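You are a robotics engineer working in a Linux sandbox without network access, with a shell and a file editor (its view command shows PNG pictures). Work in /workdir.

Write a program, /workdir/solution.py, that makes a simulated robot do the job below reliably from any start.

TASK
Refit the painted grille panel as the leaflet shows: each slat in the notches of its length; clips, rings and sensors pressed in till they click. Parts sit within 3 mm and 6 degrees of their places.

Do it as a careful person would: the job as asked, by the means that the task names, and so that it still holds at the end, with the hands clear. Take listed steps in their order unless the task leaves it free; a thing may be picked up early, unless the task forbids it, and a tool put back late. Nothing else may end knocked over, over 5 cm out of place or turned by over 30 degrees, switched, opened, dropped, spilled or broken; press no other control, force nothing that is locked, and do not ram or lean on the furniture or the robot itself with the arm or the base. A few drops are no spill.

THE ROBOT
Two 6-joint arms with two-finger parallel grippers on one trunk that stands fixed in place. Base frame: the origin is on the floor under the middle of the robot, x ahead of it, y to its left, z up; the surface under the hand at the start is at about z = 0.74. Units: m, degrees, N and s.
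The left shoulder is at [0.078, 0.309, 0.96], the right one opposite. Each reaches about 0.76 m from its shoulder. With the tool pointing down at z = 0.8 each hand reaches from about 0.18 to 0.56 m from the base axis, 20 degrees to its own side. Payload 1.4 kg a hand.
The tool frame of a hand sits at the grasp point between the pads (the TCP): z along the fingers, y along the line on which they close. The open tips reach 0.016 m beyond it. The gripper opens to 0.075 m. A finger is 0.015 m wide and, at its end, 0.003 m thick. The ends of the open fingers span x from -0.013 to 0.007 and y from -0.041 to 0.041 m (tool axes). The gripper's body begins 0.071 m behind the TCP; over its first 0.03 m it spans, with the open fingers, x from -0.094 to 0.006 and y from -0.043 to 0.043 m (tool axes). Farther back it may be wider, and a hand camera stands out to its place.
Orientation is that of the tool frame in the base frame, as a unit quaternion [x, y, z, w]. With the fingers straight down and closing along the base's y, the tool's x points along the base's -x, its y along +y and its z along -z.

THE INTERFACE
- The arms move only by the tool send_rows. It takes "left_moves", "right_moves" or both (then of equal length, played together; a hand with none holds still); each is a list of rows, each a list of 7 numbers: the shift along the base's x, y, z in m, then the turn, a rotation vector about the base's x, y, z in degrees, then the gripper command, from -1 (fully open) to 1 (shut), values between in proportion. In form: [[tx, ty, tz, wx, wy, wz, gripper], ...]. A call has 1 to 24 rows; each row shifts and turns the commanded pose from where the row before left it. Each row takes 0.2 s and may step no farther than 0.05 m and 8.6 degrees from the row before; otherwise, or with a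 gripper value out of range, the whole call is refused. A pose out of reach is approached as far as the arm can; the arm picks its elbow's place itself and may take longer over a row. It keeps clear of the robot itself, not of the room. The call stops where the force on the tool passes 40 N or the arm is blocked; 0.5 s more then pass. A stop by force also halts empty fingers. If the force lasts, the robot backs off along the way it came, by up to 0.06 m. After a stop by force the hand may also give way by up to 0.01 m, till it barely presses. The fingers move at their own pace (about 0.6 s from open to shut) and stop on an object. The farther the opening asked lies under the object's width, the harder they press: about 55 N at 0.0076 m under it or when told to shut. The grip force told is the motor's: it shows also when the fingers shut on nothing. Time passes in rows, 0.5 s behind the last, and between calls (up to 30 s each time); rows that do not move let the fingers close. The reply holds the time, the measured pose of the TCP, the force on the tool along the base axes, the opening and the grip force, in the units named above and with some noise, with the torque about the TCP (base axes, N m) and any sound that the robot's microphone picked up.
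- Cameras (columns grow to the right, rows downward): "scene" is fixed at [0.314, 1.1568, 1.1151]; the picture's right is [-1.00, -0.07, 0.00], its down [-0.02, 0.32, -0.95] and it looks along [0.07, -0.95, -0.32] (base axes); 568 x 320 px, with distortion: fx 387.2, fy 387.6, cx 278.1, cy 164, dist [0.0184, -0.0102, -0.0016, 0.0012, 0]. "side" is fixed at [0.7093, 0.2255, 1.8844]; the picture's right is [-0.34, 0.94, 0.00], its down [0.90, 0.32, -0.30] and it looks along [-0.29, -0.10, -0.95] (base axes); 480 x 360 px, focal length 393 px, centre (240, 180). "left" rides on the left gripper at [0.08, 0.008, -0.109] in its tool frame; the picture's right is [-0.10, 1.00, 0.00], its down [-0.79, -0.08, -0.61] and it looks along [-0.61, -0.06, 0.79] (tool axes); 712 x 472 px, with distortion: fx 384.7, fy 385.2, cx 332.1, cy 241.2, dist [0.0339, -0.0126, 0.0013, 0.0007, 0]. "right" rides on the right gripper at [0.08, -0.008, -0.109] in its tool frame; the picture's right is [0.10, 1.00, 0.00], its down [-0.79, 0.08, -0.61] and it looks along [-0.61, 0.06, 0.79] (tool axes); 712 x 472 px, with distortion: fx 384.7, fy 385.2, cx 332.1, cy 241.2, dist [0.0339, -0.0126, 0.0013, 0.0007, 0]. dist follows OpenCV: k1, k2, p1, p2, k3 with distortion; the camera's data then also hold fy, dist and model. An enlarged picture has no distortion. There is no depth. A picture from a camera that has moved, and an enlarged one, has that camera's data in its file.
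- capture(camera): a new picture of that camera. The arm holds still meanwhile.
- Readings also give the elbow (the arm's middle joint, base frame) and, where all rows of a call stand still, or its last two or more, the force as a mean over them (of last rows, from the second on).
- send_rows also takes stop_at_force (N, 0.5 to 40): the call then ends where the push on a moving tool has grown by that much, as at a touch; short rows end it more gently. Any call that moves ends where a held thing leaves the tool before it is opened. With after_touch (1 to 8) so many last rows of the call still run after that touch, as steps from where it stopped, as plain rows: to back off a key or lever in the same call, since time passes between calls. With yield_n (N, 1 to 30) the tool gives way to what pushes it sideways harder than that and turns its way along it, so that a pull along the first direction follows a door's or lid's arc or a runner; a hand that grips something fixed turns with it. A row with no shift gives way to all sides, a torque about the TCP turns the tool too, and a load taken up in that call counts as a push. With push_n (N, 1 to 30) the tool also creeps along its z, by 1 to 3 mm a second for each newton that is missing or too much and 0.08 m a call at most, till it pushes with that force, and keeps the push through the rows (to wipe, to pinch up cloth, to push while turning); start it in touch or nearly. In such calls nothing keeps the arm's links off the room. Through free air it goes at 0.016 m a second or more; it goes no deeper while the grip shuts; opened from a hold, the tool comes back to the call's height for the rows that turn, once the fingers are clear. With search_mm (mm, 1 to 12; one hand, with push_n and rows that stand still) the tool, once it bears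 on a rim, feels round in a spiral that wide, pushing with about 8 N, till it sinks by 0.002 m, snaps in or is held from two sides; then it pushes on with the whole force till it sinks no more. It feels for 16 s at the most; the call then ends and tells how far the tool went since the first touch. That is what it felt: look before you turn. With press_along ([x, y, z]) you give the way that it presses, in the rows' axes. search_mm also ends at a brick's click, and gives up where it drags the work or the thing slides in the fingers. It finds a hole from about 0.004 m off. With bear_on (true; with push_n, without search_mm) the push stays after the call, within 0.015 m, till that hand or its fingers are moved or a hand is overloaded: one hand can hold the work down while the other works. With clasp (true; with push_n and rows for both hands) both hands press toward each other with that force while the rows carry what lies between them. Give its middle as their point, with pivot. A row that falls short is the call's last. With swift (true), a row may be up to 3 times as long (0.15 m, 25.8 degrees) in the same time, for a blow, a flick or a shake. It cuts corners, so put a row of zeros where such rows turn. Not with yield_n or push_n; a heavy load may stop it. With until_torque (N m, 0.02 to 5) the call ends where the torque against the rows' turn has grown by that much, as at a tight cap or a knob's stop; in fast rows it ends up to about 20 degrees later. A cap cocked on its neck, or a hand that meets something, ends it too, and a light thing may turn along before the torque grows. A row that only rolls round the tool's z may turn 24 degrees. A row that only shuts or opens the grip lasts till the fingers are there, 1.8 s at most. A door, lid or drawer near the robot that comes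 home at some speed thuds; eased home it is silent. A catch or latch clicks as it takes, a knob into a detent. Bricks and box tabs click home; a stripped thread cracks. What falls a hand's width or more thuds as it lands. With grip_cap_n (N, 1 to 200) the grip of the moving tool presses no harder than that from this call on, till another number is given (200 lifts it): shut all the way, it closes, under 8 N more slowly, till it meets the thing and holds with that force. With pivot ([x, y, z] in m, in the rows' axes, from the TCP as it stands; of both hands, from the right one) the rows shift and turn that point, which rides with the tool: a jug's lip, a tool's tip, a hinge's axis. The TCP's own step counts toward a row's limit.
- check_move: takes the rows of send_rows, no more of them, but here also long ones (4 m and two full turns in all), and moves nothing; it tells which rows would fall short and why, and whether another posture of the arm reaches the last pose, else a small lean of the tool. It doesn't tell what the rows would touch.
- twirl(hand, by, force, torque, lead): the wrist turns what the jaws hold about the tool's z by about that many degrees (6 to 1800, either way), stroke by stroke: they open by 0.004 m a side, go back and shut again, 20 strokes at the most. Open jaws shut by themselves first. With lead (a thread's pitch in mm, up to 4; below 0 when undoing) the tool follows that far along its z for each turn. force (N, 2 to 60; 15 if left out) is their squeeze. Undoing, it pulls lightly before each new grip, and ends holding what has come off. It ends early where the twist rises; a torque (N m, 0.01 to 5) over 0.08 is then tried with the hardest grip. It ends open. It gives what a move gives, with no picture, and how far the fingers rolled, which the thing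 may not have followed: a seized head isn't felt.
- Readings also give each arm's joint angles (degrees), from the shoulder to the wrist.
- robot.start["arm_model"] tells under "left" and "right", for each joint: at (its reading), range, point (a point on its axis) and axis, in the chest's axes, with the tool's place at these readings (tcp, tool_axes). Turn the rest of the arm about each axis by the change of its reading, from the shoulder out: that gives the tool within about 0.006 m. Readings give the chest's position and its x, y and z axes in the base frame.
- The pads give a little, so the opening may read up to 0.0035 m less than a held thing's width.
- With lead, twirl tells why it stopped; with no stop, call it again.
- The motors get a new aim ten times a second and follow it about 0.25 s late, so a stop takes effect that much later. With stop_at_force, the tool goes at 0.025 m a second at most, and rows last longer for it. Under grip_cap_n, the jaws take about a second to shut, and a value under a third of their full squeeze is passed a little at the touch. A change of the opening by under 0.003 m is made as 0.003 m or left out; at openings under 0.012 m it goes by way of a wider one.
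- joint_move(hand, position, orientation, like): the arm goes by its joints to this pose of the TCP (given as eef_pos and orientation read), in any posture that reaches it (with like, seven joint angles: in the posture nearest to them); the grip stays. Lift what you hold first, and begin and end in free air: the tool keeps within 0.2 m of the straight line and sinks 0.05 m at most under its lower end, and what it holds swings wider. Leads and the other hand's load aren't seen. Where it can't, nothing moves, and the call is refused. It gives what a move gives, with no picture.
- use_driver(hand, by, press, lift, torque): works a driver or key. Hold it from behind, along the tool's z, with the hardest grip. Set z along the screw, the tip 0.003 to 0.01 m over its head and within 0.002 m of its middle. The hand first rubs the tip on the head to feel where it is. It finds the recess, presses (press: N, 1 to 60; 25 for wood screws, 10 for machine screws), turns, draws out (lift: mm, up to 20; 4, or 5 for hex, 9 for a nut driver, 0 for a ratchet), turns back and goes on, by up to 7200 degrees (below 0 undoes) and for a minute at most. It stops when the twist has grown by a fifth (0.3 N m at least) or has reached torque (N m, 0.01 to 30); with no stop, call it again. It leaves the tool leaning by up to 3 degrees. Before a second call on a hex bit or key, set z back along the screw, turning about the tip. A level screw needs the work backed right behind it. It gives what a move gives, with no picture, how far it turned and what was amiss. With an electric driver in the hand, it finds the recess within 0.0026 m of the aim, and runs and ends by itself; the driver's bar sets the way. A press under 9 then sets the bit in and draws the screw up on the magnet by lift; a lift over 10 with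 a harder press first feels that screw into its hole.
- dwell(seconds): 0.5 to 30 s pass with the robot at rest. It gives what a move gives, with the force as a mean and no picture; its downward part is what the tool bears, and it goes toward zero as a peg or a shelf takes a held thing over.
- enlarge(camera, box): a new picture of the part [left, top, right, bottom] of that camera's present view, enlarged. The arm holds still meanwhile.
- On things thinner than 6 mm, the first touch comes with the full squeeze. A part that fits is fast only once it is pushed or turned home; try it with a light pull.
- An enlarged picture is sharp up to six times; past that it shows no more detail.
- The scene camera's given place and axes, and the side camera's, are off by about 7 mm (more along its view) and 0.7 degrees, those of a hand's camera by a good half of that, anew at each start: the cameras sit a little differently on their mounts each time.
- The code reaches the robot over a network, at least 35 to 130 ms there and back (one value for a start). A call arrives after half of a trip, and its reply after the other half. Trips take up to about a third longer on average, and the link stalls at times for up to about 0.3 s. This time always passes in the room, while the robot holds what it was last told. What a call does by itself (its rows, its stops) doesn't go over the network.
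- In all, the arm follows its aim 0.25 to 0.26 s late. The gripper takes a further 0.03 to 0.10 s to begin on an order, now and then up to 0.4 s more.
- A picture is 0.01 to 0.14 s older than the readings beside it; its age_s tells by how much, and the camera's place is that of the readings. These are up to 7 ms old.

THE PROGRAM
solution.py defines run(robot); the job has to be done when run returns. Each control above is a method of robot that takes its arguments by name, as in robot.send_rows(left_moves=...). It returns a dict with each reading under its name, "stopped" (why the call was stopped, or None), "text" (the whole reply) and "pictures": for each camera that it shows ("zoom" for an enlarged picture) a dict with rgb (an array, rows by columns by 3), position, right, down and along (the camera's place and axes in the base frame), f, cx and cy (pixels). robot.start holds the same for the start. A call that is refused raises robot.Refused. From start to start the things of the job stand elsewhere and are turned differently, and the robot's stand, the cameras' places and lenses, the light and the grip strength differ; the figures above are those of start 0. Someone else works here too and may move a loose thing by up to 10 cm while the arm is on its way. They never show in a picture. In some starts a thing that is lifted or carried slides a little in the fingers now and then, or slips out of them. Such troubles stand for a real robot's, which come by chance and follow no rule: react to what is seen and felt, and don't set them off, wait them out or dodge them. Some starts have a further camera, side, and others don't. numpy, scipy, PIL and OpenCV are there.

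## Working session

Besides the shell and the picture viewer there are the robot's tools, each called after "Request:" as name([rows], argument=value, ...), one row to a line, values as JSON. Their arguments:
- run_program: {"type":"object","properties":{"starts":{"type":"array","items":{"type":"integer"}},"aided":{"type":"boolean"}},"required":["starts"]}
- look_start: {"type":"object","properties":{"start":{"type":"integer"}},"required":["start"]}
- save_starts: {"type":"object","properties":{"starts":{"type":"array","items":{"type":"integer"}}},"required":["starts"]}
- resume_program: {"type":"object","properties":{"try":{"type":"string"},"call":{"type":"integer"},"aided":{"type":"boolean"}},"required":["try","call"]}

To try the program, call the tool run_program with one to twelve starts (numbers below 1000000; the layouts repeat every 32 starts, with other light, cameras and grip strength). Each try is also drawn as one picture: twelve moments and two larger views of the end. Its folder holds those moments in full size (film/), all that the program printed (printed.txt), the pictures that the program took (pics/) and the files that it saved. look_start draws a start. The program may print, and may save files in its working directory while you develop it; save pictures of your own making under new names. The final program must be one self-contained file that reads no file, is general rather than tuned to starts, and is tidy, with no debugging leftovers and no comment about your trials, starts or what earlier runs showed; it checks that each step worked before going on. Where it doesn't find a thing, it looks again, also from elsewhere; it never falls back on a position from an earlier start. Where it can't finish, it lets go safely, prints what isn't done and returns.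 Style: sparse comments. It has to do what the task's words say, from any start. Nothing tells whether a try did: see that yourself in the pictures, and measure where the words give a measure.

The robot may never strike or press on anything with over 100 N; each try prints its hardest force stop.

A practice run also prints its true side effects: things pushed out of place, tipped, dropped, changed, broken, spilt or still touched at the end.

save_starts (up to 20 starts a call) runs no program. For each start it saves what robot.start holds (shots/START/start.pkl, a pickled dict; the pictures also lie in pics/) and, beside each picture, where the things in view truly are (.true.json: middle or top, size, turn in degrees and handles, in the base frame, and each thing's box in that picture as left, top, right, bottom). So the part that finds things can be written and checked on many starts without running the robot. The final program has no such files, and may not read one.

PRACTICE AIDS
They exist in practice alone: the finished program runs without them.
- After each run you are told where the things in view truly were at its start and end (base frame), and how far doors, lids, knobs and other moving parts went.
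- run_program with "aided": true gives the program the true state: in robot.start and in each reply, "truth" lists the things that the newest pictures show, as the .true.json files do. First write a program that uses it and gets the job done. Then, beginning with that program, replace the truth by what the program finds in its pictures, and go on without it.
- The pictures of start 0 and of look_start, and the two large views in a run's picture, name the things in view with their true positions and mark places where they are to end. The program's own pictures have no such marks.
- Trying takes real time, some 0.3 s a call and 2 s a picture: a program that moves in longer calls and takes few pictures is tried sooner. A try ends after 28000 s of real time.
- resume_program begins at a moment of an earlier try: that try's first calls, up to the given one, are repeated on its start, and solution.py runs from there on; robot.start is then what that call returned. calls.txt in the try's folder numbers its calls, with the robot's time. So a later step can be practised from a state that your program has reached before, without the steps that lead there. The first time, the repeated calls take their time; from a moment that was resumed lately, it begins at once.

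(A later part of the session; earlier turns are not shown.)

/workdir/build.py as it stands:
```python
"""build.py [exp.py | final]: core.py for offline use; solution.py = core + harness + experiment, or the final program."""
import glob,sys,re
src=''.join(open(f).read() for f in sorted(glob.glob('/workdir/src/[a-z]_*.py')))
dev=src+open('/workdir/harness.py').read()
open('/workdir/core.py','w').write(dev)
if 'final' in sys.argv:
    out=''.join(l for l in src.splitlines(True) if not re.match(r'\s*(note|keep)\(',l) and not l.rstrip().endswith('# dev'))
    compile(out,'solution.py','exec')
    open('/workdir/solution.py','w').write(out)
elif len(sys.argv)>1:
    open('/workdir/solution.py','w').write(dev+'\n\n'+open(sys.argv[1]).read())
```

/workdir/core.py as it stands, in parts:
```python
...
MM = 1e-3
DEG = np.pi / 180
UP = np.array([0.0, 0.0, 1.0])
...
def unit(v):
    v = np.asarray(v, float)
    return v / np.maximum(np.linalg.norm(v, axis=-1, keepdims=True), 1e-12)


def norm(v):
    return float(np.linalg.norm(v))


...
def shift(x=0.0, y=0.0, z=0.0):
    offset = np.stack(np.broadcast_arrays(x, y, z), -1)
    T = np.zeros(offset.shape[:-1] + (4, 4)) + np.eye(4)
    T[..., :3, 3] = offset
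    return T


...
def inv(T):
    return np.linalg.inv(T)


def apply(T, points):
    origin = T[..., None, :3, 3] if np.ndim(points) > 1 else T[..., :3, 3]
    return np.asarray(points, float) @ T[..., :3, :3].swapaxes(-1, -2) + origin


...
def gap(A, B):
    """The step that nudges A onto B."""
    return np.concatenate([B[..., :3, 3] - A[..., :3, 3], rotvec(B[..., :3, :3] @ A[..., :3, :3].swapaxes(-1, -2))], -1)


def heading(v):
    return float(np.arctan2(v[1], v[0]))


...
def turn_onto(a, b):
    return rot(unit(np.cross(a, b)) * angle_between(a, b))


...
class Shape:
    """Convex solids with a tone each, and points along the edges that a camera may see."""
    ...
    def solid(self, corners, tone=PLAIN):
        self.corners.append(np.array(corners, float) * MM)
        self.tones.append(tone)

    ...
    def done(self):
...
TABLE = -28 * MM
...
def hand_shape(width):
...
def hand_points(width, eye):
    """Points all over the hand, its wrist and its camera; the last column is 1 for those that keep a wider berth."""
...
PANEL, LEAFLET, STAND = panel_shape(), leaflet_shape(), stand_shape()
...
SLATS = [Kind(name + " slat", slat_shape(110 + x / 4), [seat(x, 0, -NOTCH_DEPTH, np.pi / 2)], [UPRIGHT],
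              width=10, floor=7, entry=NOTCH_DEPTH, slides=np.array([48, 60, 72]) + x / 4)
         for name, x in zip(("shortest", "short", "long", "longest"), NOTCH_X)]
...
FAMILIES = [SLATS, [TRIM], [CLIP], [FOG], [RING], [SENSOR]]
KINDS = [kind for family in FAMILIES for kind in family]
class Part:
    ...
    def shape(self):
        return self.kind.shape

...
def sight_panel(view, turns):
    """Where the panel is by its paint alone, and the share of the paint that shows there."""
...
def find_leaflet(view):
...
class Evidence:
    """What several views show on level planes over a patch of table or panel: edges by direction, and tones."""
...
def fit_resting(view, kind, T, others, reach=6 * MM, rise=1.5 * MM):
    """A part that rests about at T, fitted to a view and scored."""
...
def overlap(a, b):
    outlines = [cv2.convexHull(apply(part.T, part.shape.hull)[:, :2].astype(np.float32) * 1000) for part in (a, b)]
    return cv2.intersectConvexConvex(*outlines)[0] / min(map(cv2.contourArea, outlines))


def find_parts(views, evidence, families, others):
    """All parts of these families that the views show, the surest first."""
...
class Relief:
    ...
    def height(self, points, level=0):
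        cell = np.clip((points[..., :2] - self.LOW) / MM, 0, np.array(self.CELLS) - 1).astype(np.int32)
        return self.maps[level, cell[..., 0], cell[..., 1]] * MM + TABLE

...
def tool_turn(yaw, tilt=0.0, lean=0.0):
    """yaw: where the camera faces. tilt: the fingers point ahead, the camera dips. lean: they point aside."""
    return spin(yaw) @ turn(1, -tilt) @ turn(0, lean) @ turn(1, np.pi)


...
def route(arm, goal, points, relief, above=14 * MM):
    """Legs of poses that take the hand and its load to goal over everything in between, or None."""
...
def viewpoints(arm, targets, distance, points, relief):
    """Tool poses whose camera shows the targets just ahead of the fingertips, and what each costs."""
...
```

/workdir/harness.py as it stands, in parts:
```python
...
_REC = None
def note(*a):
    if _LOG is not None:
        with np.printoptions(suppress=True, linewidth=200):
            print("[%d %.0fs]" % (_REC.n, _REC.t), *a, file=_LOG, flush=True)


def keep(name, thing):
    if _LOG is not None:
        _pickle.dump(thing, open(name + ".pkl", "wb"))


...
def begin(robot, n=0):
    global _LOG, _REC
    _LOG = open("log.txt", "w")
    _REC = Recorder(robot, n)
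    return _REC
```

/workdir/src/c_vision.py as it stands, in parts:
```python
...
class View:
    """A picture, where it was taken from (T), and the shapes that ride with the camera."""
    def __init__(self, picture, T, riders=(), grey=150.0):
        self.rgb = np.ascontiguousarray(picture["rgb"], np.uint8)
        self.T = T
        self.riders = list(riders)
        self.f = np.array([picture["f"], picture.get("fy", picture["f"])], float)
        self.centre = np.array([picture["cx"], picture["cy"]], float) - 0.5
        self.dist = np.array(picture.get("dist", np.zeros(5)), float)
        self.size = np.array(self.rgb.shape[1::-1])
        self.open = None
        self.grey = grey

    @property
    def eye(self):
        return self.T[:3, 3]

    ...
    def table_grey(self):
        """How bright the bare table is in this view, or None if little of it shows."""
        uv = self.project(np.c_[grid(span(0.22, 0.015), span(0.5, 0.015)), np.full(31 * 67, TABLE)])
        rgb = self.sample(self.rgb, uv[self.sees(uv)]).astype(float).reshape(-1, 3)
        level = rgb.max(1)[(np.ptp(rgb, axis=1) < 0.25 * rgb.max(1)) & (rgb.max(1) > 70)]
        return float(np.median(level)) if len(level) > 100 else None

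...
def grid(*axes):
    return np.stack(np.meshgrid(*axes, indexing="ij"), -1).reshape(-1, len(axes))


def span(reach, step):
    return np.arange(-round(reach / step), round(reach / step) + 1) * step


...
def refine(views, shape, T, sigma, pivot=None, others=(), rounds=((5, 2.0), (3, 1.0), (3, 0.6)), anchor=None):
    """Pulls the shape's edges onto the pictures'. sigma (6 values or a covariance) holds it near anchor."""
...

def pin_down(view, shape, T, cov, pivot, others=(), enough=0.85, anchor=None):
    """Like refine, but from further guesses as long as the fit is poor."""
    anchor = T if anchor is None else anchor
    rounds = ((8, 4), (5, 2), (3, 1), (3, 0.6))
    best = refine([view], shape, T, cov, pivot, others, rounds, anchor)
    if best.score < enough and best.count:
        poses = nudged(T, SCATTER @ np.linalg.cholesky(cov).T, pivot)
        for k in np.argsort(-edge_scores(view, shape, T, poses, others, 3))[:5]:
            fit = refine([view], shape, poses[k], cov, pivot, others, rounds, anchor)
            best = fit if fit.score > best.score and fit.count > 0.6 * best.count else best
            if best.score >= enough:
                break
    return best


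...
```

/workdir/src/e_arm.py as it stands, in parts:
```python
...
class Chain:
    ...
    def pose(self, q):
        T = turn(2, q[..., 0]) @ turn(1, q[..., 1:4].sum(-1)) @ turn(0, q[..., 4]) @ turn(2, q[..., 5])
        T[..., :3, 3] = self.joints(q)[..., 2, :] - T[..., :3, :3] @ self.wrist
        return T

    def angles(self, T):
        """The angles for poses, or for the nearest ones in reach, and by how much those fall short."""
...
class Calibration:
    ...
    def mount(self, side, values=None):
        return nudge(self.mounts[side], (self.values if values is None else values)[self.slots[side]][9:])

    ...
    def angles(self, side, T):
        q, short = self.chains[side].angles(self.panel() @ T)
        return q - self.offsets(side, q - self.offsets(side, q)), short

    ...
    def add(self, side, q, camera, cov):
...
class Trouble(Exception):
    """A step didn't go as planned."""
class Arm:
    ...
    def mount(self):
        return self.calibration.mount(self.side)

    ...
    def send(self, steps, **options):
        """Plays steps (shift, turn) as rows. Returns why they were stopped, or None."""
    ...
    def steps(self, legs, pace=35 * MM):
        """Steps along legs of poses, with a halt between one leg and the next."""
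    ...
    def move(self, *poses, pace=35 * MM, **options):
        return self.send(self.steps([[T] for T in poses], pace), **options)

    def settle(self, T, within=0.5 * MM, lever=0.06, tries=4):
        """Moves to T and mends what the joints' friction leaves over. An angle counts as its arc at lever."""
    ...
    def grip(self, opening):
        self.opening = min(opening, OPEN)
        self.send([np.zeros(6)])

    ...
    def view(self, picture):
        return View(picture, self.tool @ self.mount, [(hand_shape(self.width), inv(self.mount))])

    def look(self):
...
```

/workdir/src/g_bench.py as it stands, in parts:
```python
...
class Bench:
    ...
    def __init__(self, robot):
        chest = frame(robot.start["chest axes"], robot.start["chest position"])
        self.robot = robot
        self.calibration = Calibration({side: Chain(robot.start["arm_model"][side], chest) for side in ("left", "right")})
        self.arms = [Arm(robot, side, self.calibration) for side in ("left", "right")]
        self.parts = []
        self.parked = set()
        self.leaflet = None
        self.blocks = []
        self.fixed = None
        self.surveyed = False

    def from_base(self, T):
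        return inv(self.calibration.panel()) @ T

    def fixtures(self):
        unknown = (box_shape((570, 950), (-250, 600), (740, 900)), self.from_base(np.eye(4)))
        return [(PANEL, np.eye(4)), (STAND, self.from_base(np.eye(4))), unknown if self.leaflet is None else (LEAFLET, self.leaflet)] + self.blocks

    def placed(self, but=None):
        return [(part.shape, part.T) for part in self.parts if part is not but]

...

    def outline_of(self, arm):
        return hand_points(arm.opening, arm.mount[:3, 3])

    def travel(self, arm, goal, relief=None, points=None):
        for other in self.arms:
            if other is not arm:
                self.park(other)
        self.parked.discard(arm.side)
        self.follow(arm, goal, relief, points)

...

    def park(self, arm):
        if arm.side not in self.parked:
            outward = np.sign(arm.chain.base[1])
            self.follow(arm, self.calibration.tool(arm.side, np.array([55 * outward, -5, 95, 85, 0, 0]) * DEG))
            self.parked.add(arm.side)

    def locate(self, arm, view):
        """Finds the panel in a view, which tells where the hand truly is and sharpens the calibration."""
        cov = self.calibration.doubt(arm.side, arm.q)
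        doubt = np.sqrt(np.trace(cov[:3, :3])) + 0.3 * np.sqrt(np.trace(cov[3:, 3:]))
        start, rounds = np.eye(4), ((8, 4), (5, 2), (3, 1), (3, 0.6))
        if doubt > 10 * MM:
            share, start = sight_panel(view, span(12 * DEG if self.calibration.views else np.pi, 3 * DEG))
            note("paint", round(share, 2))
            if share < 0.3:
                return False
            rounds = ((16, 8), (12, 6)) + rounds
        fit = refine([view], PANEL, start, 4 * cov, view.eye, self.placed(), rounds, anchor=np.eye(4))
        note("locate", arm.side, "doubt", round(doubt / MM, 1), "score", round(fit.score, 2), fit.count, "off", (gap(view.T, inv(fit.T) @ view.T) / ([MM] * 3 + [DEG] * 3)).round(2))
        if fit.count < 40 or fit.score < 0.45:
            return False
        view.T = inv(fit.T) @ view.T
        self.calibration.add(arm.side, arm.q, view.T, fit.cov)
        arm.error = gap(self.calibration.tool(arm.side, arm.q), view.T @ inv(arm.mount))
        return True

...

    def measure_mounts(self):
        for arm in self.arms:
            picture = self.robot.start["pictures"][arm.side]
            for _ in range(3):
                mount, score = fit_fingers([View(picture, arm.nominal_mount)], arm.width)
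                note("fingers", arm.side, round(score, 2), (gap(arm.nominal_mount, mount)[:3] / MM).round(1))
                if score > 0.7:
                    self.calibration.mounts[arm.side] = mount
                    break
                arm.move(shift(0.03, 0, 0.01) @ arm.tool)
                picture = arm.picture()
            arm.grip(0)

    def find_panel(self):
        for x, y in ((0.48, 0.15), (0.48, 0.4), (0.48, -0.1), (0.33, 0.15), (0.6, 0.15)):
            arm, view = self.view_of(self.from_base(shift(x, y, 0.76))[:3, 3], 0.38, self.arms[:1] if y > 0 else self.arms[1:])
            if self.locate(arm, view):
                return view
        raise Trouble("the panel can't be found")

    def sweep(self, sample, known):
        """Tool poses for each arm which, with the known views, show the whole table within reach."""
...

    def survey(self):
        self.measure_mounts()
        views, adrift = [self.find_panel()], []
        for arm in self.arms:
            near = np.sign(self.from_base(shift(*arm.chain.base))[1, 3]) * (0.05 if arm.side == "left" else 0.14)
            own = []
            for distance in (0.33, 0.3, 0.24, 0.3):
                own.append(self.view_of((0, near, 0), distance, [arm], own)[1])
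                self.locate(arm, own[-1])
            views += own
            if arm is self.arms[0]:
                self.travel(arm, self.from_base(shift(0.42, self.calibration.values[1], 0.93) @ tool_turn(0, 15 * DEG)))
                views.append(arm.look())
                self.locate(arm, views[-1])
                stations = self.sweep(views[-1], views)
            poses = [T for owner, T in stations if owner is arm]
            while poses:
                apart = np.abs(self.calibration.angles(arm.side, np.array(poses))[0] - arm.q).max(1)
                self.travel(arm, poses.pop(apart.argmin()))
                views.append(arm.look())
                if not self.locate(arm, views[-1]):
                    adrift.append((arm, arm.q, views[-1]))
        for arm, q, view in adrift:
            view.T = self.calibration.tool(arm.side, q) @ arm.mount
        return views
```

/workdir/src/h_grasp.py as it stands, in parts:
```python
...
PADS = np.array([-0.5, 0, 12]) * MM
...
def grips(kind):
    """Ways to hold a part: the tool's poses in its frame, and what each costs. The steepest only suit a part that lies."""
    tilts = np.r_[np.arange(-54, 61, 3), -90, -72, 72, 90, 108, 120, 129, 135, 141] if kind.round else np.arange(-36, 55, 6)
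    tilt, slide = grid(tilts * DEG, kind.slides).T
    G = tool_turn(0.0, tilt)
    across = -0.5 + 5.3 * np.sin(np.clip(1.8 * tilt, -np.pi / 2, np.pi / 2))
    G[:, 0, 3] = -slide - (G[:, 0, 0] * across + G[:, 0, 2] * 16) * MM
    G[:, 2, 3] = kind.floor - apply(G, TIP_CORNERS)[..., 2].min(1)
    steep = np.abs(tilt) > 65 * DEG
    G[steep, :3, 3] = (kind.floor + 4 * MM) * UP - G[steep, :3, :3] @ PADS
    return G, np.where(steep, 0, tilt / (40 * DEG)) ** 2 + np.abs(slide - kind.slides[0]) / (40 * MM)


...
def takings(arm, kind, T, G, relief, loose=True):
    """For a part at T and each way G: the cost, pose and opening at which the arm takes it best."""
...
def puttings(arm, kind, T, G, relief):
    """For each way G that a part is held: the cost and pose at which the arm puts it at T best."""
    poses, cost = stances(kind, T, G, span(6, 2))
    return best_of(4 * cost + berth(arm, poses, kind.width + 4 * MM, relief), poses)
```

```bash
cd /workdir && python3 - <<'EOF'
p='src/h_grasp.py'; s=open(p).read()
s=s.replace("np.where(steep, 0, tilt / (40 * DEG)) ** 2","((np.abs(tilt) - steep * np.pi / 2) / (40 * DEG)) ** 2")
s+='''

def squared(kind, hold):
    """A part's pose in the tool frame once the pads have centred it and turned it square to them."""
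    if kind.round:
        R = turn_onto(hold[:3, 2], hold[:3, 2] * (1, 0, 1))
    else:
        R = turn_onto(hold[:3, 1], hold[:3, 1] * (0, 1, 0))
    hold = shift(*PADS) @ pose(R) @ shift(*-PADS) @ hold
    return shift(0, -hold[1, 3], 0) @ hold
'''
open(p,'w').write(s)

p='src/g_bench.py'; s=open(p).read()
a=s.index('    def outline_of('); b=s.index('    def travel(')
s=s[:a]+'''    def outline_of(self, arm):
        points = hand_points(arm.opening if arm.load is None else arm.width, arm.mount[:3, 3])
        if arm.load is None:
            return points
        load = apply(arm.hold, arm.load.shape.points)
        return np.vstack([points, np.c_[load, np.zeros(len(load))]])

'''+s[b:]
a=s.index('    def travel('); b=s.index('    def park(')
s=s[:a]+'''    def travel(self, arm, goal):
        for other in self.arms:
            if other is not arm:
                self.park(other)
        self.parked.discard(arm.side)
        self.follow(arm, goal)

    def follow(self, arm, goal):
        legs = route(arm, goal, self.outline_of(arm), self.relief(arm.load))
        if legs is None:
            raise Trouble("there is no clear way for the hand")
        stopped = arm.send(arm.steps(legs))
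        arm.error = np.zeros(6)
        miss = gap(arm.tool, goal)
        note("travel", arm.side, (goal[:3, 3] / MM).round(), "miss", (miss[:3] / MM).round(1), (miss[3:] / DEG).round(1), stopped)
        if stopped or norm(miss[:3]) > 25 * MM or norm(miss[3:]) > 8 * DEG:
            raise Trouble("the hand didn't get there")

'''+s[b:]
a=s.index('    def locate('); b=s.index('    def measure_mounts(')
s=s[:a]+'''    def look(self, arm):
        view = arm.look()
        if arm.load is not None:
            arm.load.T = arm.tool @ arm.hold
        view.located = self.locate(arm, view)
        self.greys[arm.side] += filter(None, [view.table_grey()])
        view.grey = np.median(self.greys[arm.side][-9:] or [view.grey])
        return view

    def locate(self, arm, view):
        """Finds the panel in a view, which tells where the hand truly is and sharpens the calibration."""
        cov = self.calibration.doubt(arm.side, arm.q)
        doubt = np.sqrt(np.trace(cov[:3, :3])) + 0.3 * np.sqrt(np.trace(cov[3:, 3:]))
        start = np.eye(4)
        if doubt > 12 * MM:
            share, start = sight_panel(view, span(12 * DEG if self.calibration.views else np.pi, 3 * DEG))
            note("paint", round(share, 2))
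            if share < 0.12:
                return False
            start = refine([view], PANEL, start, 4 * cov, view.eye, self.placed(), ((16, 8), (12, 6)), np.eye(4)).T
            guesses = np.diag([3 * MM] * 3 + [0.7 * DEG] * 3) ** 2
        else:
            guesses = 2 * cov
        fit = pin_down(view, PANEL, start, 4 * cov, view.eye, self.placed(), 0.8, np.eye(4), guesses)
        note("locate", arm.side, "doubt", round(doubt / MM, 1), "score", round(fit.score, 2), fit.count, "off", (gap(view.T, inv(fit.T) @ view.T) / ([MM] * 3 + [DEG] * 3)).round(2))
        if fit.count < 40 or fit.score < 0.7:
            return False
        view.T = inv(fit.T) @ view.T
        self.calibration.add(arm.side, arm.q, view.T, fit.cov)
        arm.error = gap(self.calibration.tool(arm.side, arm.q), view.T @ inv(arm.mount))
        return True

    def view_of(self, targets, distance, arms=None, unlike=()):
        """A view of some points by the arm that has the best one, from another side than the views in unlike."""
        relief, options = self.relief(), []
        for arm in arms or self.arms:
            poses, cost = viewpoints(arm, np.reshape(targets, (-1, 3)), distance, self.outline_of(arm), relief)
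            for view in unlike:
                turned = np.linalg.norm(gap(view.T, poses @ arm.mount)[:, 3:], axis=1)
                cost = cost + 8 * np.maximum(1 - turned / (70 * DEG), 0)
            options.append((cost.min() + (arm.side in self.parked), arm, poses[cost.argmin()]))
        cost, arm, T = min(options, key=lambda option: option[0])
        if not np.isfinite(cost):
            raise Trouble("no camera can be brought there")
        arm.opening = 0.0
        self.travel(arm, T)
        return self.look(arm)

'''+s[b:]
s=s.replace('''            arm, view = self.view_of(self.from_base(shift(x, y, 0.76))[:3, 3], 0.38, self.arms[:1] if y > 0 else self.arms[1:])
            if self.locate(arm, view):
''','''            view = self.view_of(self.from_base(shift(x, y, 0.76))[:3, 3], 0.38, self.arms[:1] if y > 0 else self.arms[1:])
            if view.located:
''')
a=s.index('    def survey(')
s=s[:a]+'''    def calibrate(self, arm):
        near = np.sign(self.from_base(shift(*arm.chain.base))[1, 3]) * (0.05 if arm.side == "left" else 0.14)
        views = []
        while sum(view.located for view in views) < 4 and len(views) < 8:
            views.append(self.view_of((0, near, 0), (0.33, 0.3, 0.24, 0.3)[len(views) % 4], [arm], views))
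        return views

    def look_ahead(self, arm):
        """Views of the far side of the table, till one shows the leaflet."""
        views = []
        for aside, tilt in ((0, 15), (0.05, 25), (-0.05, 8)):
            self.travel(arm, self.from_base(shift(0.42, self.calibration.values[1] + aside, 0.93) @ tool_turn(0, tilt * DEG)))
            views.append(self.look(arm))
            self.leaflet = find_leaflet(views[-1])
            if self.leaflet is not None:
                break
        return views

    def visit(self, arm, poses):
        views = []
        while poses:
            apart = np.abs(self.calibration.angles(arm.side, np.array(poses))[0] - arm.q).max(1)
            self.travel(arm, poses.pop(apart.argmin()))
            views.append(self.look(arm))
        return views

    def survey(self):
        self.measure_mounts()
        views = [self.find_panel()] + self.calibrate(self.arms[0]) + self.look_ahead(self.arms[0])
        stations = self.sweep(views[-1], views)
        for arm in self.arms:
            views += self.calibrate(arm) if arm is self.arms[1] else []
            views += self.visit(arm, [T for owner, T in stations if owner is arm])
        for view in views:
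            if not view.located:
                view.T = self.calibration.tool(*view.source) @ self.calibration.mount(view.source[0])
        corners = self.from_base(shift(*grid((0.15, 0.8), (-0.53, 0.8), [0]).T))[:, :2, 3]
        evidence = Evidence(views, corners.min(0), corners.max(0), TABLE, self.fixtures())
        self.blocks = evidence.blocks()
        self.take_stock(find_parts(views, evidence, FAMILIES, self.fixtures()))
        self.surveyed = True
        keep("survey", dict(views=[pack(v) for v in views], values=self.calibration.values, mounts=self.calibration.mounts))

    def take_stock(self, found):
        """Adds newly seen parts, and keeps the surest of each family."""
        seated = [part for part in self.parts if part.seat is not None]
        old = [part for part in self.parts if part.seat is None and all(overlap(part, other) < 0.3 for other in found)]
        loose = sorted(found + old, key=lambda part: -part.score)
        self.parts = seated
        for family in FAMILIES:
            wanted = sum(len(kind.seats) for kind in family) - sum(part.kind in family for part in seated)
            self.parts = self.parts + [part for part in loose if part.kind in family and part.score > 0.35][:wanted]
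        note("stock", [(part.kind.name, round(part.score, 2), *(part.middle / MM).round().tolist()) for part in self.parts if part.seat is None])
'''
s=s.replace('''        self.surveyed = False

''','''        self.surveyed = False
        self.greys = {arm.side: [] for arm in self.arms}

''',1)
open(p,'w').write(s)

p='src/c_vision.py'; s=open(p).read()
s=s.replace("def pin_down(view, shape, T, cov, pivot, others=(), enough=0.85, anchor=None):","def pin_down(view, shape, T, cov, pivot, others=(), enough=0.85, anchor=None, guesses=None):")
s=s.replace("np.linalg.cholesky(cov).T, pivot)","np.linalg.cholesky(cov if guesses is None else guesses).T, pivot)")
s=s.replace('''        self.grey = grey
''','''        self.grey = grey
        self.located, self.source = False, None
''')
open(p,'w').write(s)

p='src/e_arm.py'; s=open(p).read()
s=s.replace('''        return View(picture, self.tool @ self.mount, [(hand_shape(self.width), inv(self.mount))])
''','''        view = View(picture, self.tool @ self.mount, [(hand_shape(self.width), inv(self.mount))])
        view.source = self.side, self.q
        return view
''')
open(p,'w').write(s)
EOF
cat > src/i_job.py <<'EOF'


# ---------------------------------------------------------------- taking and putting parts

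class Gone(Trouble):
    """A part isn't where it was last seen."""


class Hands(Bench):
    def identify(self, part):
        """Tells a slat's length from a view that shows both of its ends."""
        views = []
        for _ in range(3):
            ends = apply(part.T, grid((-0.15, 0.15), (-0.02, 0.02), [0.01]))
            views.append(self.view_of(ends, 0.27, unlike=views))
            others = self.fixtures() + self.placed(part)
            seen = sorted((fit_resting(views[-1], kind, part.T, others, 10 * MM, 3 * MM) for kind in SLATS), key=lambda seen: -seen.score)
            note("identify", [(s.kind.name, round(s.score, 2), round(s.sight, 2)) for s in seen])
            if seen[0].score < 0.5:
                raise Gone("the slat isn't where it was")
            part.kind, part.T = seen[0].kind, seen[0].T
            if seen[0].sight > 0.97 and seen[0].score > seen[1].score + 0.04:
                return
        raise Trouble("the slat's length can't be told")

    def spot(self, arm, part):
        """Measures a resting part from close by. Its apparent size mends the hand's height."""
        view = self.look(arm)
        seen = fit_resting(view, part.kind, part.T, self.fixtures() + self.placed(part), 9 * MM, (0.7 if view.located else 3) * MM)
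        rise = apply(seen.T, part.shape.hull)[:, 2].min() - TABLE
        note("spot", part.kind.name, round(seen.score, 2), getattr(seen, "dev", ""), "moved", ((seen.middle - part.middle) / MM).round(1), "rise", round(rise / MM, 1))
        keep("spot%d" % _REC.n, (pack(view), part.kind.name, seen.T))
        if seen.score < 0.4:
            raise Gone("the part isn't where it was")
        part.T, part.score = shift(0, 0, -rise) @ seen.T, max(seen.score, part.score)
        arm.error[2] -= rise

    def take(self, arm, part, prices):
        """Grips a part and lifts it. prices: what each grip will cost afterwards."""
        G, own = grips(part.kind)
        for look in range(4):
            cost, poses, openings = takings(arm, part.kind, part.T, G, self.relief())
            cost = cost + own + prices + bool(look) * np.linalg.norm(gap(arm.tool, poses)[:, 3:], axis=1) / (5 * DEG)
            if not np.isfinite(cost.min()):
                raise Trouble("the part can't be reached")
            goal, arm.opening = poses[cost.argmin()], openings[cost.argmin()]
            way_out = unit(UP - goal[:3, 1] * goal[2, 1])
            hover = shift(*way_out * (part.shape.hull[:, 2].max() - part.kind.floor + 16 * MM)) @ goal
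            miss = gap(arm.tool, hover)
            note("take", arm.side, part.kind.name, "cost", round(cost.min(), 1), "tilt", attitude(goal), "miss", (miss / UNITS).round(1))
            if look and norm(miss[:3]) < 9 * MM and norm(miss[3:]) < 12 * DEG:
                break
            self.travel(arm, hover)
            self.spot(arm, part)
        arm.settle(hover, 1.2 * MM, tries=2)
        if arm.move(goal, pace=10 * MM):
            raise Trouble("the hand met something on its way down")
        arm.settle(goal, 1.0 * MM, tries=2)
        note("at part", (gap(arm.tool, goal) / UNITS).round(1))
        arm.grip(0)
        note("gripped", round(arm.width / MM, 1))
        if arm.width < 4 * MM:
            arm.grip(openings[cost.argmin()])
            arm.move(hover)
            raise Gone("the fingers shut on nothing")
        arm.load, arm.hold = part, squared(part.kind, inv(arm.tool) @ part.T)
        stopped = arm.move(shift(0, 0, 20 * MM) @ arm.tool, pace=10 * MM)
        note("lifted", stopped, round(arm.width / MM, 1))

    def check_hold(self, arm):
        """Measures how the part lies in the hand, and where the hand is."""
        view, part = self.look(arm), arm.load
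        tool = view.T @ inv(arm.mount)
        axes = np.kron(np.eye(2), tool[:3, :3]) * (1.5 * MM, 0.6 * MM, 1.5 * MM, 0.7 * DEG, 1.5 * DEG, 0.7 * DEG)
        fit = pin_down(view, part.shape, tool @ arm.hold, axes @ axes.T, apply(tool, PADS), self.fixtures() + self.placed(part), 0.65)
        note("hold", round(fit.score, 2), fit.count, (gap(shift(*PADS), inv(tool) @ fit.T @ inv(arm.hold) @ shift(*PADS)) / UNITS).round(2), "width", round(arm.width / MM, 1))
        keep("hold%d" % _REC.n, (pack(view), part.kind.name, fit.T))
        arm.hold = inv(tool) @ fit.T
        part.T = fit.T
        return fit.score

    def present(self, arm, seat):
        """Brings the held part over its seat. Returns the part's pose when seated."""
        part = arm.load
        cost, poses = puttings(arm, part.kind, seat, inv(arm.hold)[None], self.relief(part))
        note("put", round(cost[0], 1), attitude(poses[0]))
        if not np.isfinite(cost[0]):
            raise Trouble("the seat can't be reached with this hold")
        target = poses[0] @ arm.hold
        over = shift(0, 0, part.kind.entry + 7 * MM) @ target
        self.travel(arm, over @ inv(arm.hold))
        for _ in range(3):
            self.check_hold(arm)
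            miss = gap(arm.tool, over @ inv(arm.hold))
            note("present", (miss / UNITS).round(2))
            if norm(miss[:3]) < 1.0 * MM and norm(miss[3:]) < 0.5 * DEG:
                break
            arm.settle(over @ inv(arm.hold), 0.4 * MM, tries=3)
        return target
EOF
cat >> harness.py <<'EOF'


UNITS = np.array([MM] * 3 + [DEG] * 3)


def attitude(T):
    return round(np.degrees(np.arcsin(np.clip(-T[2, 0], -1, 1)))), round(np.degrees(np.arcsin(T[2, 1]))), round(heading(-T[:3, 0]) / DEG)


def pack(view):
    return dict(rgb=view.rgb, f=view.f[0], fy=view.f[1], cx=view.centre[0] + .5, cy=view.centre[1] + .5, dist=view.dist, T=view.T, rider=view.riders[0][1],
                width=2 * np.abs(view.riders[0][0].corners[0][:, 1]).min(), grey=view.grey)


def unpack(p):
    return View(p, p["T"], [(hand_shape(p.get("width", 0.0)), p["rider"])], p.get("grey", 150.0))


def save_state(b, name=None):
    state = dict(cal={k: getattr(b.calibration, k) for k in ("mounts", "views", "values", "spread")},
                 parts=[(p.kind.name, p.T, p.score, p.seat) for p in b.parts], parked=b.parked, leaflet=b.leaflet, greys=b.greys,
                 blocks=[shape.corners[0] / MM for shape, _ in b.blocks], start=b.first, n=_REC.n, extra={k: getattr(b, k) for k in ("table",) if hasattr(b, k)},
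                 arms=[dict(opening=a.opening, error=a.error, hold=a.hold, load=None if a.load is None else b.parts.index(a.load)) for a in b.arms])
    keep(name or "state%d" % _REC.n, state)


def load_state(cls, robot, path):
    state = _pickle.load(open(path, "rb"))
    now = robot.start
    robot = begin(robot, state["n"])
    robot.start = state["start"]
    b = cls(robot)
    b.first = state["start"]
    for k, v in state["cal"].items():
        setattr(b.calibration, k, v)
    kinds = {k.name: k for k in KINDS}
    for name, T, score, seat in state["parts"]:
        b.parts.append(Part(kinds[name], T, score))
        b.parts[-1].seat = seat
    for corners in state["blocks"]:
        s = Shape()
        s.solid(corners)
        b.blocks.append((s.done(), np.eye(4)))
    b.parked, b.leaflet, b.greys, b.surveyed = state["parked"], state["leaflet"], state["greys"], True
    b.__dict__.update(state["extra"])
    for a, d in zip(b.arms, state["arms"]):
        a.opening, a.error, a.hold, a.load = d["opening"], d["error"], d["hold"], None if d["load"] is None else b.parts[d["load"]]
        if a.side + "_eef_pos" in now:
            a.take(now)
    if "left_eef_pos" not in now:
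        b.arms[0].take(robot.dwell(seconds=0.5))
        b.arms[1].take(robot.last)
    return b
EOF
cat > exp/first.py <<'EOF'
def descend(b,arm,target):
    kind=arm.load.kind; goal=target@inv(arm.hold)
    def rep(tag):
        e=gap(goal,arm.tool)/UNITS
        snd=[l for l in _REC.last['text'].splitlines() if not l.startswith(('left','right','chest','time'))]
        note('  ',tag,e.round(1),'F',arm.force,'w',round(arm.width/MM,1),snd)
    rep('hover')
    over=shift(0,0,kind.entry+2*MM)@goal
    arm.move(over); rep('near')
    for k in range(3):
        arm.move(over); rep('settle')
    z=kind.entry+2*MM
    while z>(-16*MM if kind.clicks else -3*MM):
        st=arm.send([np.r_[0,0,-3*MM,0,0,0]]); z-=3*MM; rep('cmd %.0f %s'%(z/MM,st))
        if st or 'click' in _REC.last['text']: break
    h=gap(goal,arm.tool)[2]
    if z<h-2*MM: arm.send([np.r_[0,0,h-z-1*MM,0,0,0]]); rep('relax')
    part=arm.load; part.T=target; part.seat=0; arm.load=None
    arm.grip(kind.width+4*MM); rep('open')
    arm.move(shift(0,0,25*MM)@arm.tool,pace=10*MM)
    v=b.look(arm)
    fit=pin_down(v,part.shape,target,np.diag([2*MM]*3+[2*DEG]*3)**2,part.middle,b.fixtures()+b.placed(part),0.7)
    note('SEATED',kind.name,round(fit.score,2),fit.count,(gap(target,fit.T)/UNITS).round(1))
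    keep("seat%d" % _REC.n, (pack(v), part.kind.name, fit.T))
def run(robot):
    robot=begin(robot)
    b=Hands(robot); b.first=robot.start
    try:
        b.survey(); save_state(b)
        for family in FAMILIES:
            used=set()
            for part in [p for p in b.parts if p.kind in family]:
                try:
                    if family is SLATS: b.identify(part)
                    kind=part.kind; G,own=grips(kind); rel=b.relief(); opts=[]
                    for arm in b.arms:
                        tk=takings(arm,kind,part.T,G,rel)[0]+own
                        for j,S in enumerate(kind.seats):
                            if (kind.name,j) not in used:
                                pt=puttings(arm,kind,S,G,rel)[0]; opts.append(((tk+pt).min(),arm,j,pt))
                    c,arm,j,pt=min(opts,key=lambda o:o[0]); note('PLAN',kind.name,round(c,1),arm.side,j)
                    if c>8: continue
                    used.add((kind.name,j))
                    b.take(arm,part,pt)
                    b.check_hold(arm)
                    target=b.present(arm,kind.seats[j])
                    descend(b,arm,target); save_state(b)
                except Trouble as e:
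                    note('TROUBLE',e)
                    if any(a.load for a in b.arms): raise
    except Exception:
        note(_tb.format_exc()); print('EXC')
    note('cpu',_time.process_time())
EOF
python3 build.py exp/first.py && python3 -c "import solution"
```

```text
(no output)
```

Request:
run_program(starts=[0,1])

```text
start 0: the program ran to its end; ended at 288 s after 233 calls; force stops 0; side effects: wg clip is still touched; picture: runs/011_start0/film.png
truly, at the start (base frame, m): shortest slat middle [0.324, 0.035, 0.751], turned -92.0 degrees; short slat middle [0.247, 0.34, 0.751], turned -87.0 degrees; long slat middle [0.273, 0.088, 0.751], turned -82.0 degrees; longest slat middle [0.329, 0.337, 0.751], turned -95.0 degrees; side trim middle [0.305, 0.647, 0.748], turned -94.0 degrees; fog light middle [0.526, 0.501, 0.757], turned 80.0 degrees; side trim middle [0.367, -0.111, 0.748], turned -84.0 degrees; fog light middle [0.533, -0.104, 0.757], turned 120.0 degrees; fog light ring middle [0.369, 0.512, 0.747], turned 160.0 degrees; fog light ring middle [0.558, -0.294, 0.747], turned -130.0 degrees; parking sensor middle [0.444, 0.494, 0.753], turned 25.0 degrees; parking sensor middle [0.601, 0.463, 0.753], turned 101.0 degrees; push clip middle [0.443, -0.295, 0.749], turned 96.0 degrees; push clip middle [0.607, 0.116, 0.749], turned 87.0 degrees; push clip middle [0.379, -0.156, 0.749], turned -11.0 degrees; push clip middle [0.341, -0.211, 0.749], turned 81.0 degrees
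truly, at the end (base frame, m): shortest slat middle [0.324, 0.035, 0.751], turned -92.0 degrees; short slat middle [0.467, 0.201, 0.771], turned 90.0 degrees; long slat middle [0.492, 0.2, 0.771], turned -90.0 degrees; longest slat middle [0.62, 0.196, 0.745], turned 106.0 degrees; side trim middle [0.481, 0.09, 0.778], turned -104.0 degrees; fog light middle [0.526, 0.501, 0.757], turned 80.0 degrees; side trim middle [0.472, 0.328, 0.778], turned -74.0 degrees; fog light middle [0.533, -0.104, 0.757], turned 120.0 degrees; fog light ring middle [0.369, 0.512, 0.747], turned 160.0 degrees; fog light ring middle [0.558, -0.294, 0.747], turned -130.0 degrees; parking sensor middle [0.444, 0.494, 0.753], turned 25.0 degrees; parking sensor middle [0.601, 0.463, 0.753], turned 101.0 degrees; push clip middle [0.443, -0.295, 0.749], turned 96.0 degrees; push clip middle [0.586, 0.11, 0.75], turned 167.0 degrees; push clip middle [0.379, -0.156, 0.749], turned -11.0 degrees; push clip middle [0.341, -0.211, 0.768], turned -146.0 degrees
EXC

start 1: the program ran to its end; ended at 330 s after 274 calls; force stops 0; side effects: wg clip is still touched; picture: runs/011_start1/film.png
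truly, at the start (base frame, m): shortest slat middle [0.357, -0.069, 0.751], turned -94.0 degrees; short slat middle [0.313, 0.195, 0.751], turned -90.0 degrees; long slat middle [0.314, -0.07, 0.751], turned -86.0 degrees; longest slat middle [0.381, 0.199, 0.751], turned 80.0 degrees; side trim middle [0.454, 0.422, 0.748], turned 161.0 degrees; fog light middle [0.691, 0.403, 0.757], turned 78.0 degrees; side trim middle [0.463, -0.209, 0.748], turned -80.0 degrees; fog light middle [0.646, -0.118, 0.757], turned 179.0 degrees; fog light ring middle [0.533, 0.587, 0.747], turned 144.0 degrees; fog light ring middle [0.443, -0.417, 0.747], turned 172.0 degrees; parking sensor middle [0.621, 0.483, 0.753], turned -68.0 degrees; parking sensor middle [0.389, 0.496, 0.753], turned 68.0 degrees; push clip middle [0.398, -0.12, 0.749], turned -114.0 degrees; push clip middle [0.643, -0.171, 0.749], turned -174.0 degrees; push clip middle [0.557, -0.361, 0.749], turned -149.0 degrees; push clip middle [0.345, -0.258, 0.749], turned -147.0 degrees
truly, at the end (base frame, m): shortest slat middle [0.491, 0.1, 0.771], turned -90.0 degrees; short slat middle [0.312, 0.196, 0.751], turned -89.0 degrees; long slat middle [0.543, 0.101, 0.771], turned -90.0 degrees; longest slat middle [0.569, 0.101, 0.771], turned 90.0 degrees; side trim middle [0.53, 0.21, 0.778], turned 104.0 degrees; fog light middle [0.691, 0.403, 0.757], turned 78.0 degrees; side trim middle [0.531, -0.01, 0.778], turned -104.0 degrees; fog light middle [0.646, -0.118, 0.757], turned 179.0 degrees; fog light ring middle [0.533, 0.587, 0.747], turned 144.0 degrees; fog light ring middle [0.443, -0.417, 0.747], turned 172.0 degrees; parking sensor middle [0.621, 0.483, 0.753], turned -68.0 degrees;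 parking sensor middle [0.389, 0.496, 0.753], turned 68.0 degrees; push clip middle [0.398, -0.12, 0.767], turned -43.0 degrees; push clip middle [0.643, -0.171, 0.749], turned -174.0 degrees; push clip middle [0.557, -0.361, 0.749], turned -149.0 degrees; push clip middle [0.345, -0.258, 0.749], turned -147.0 degrees
EXC
```

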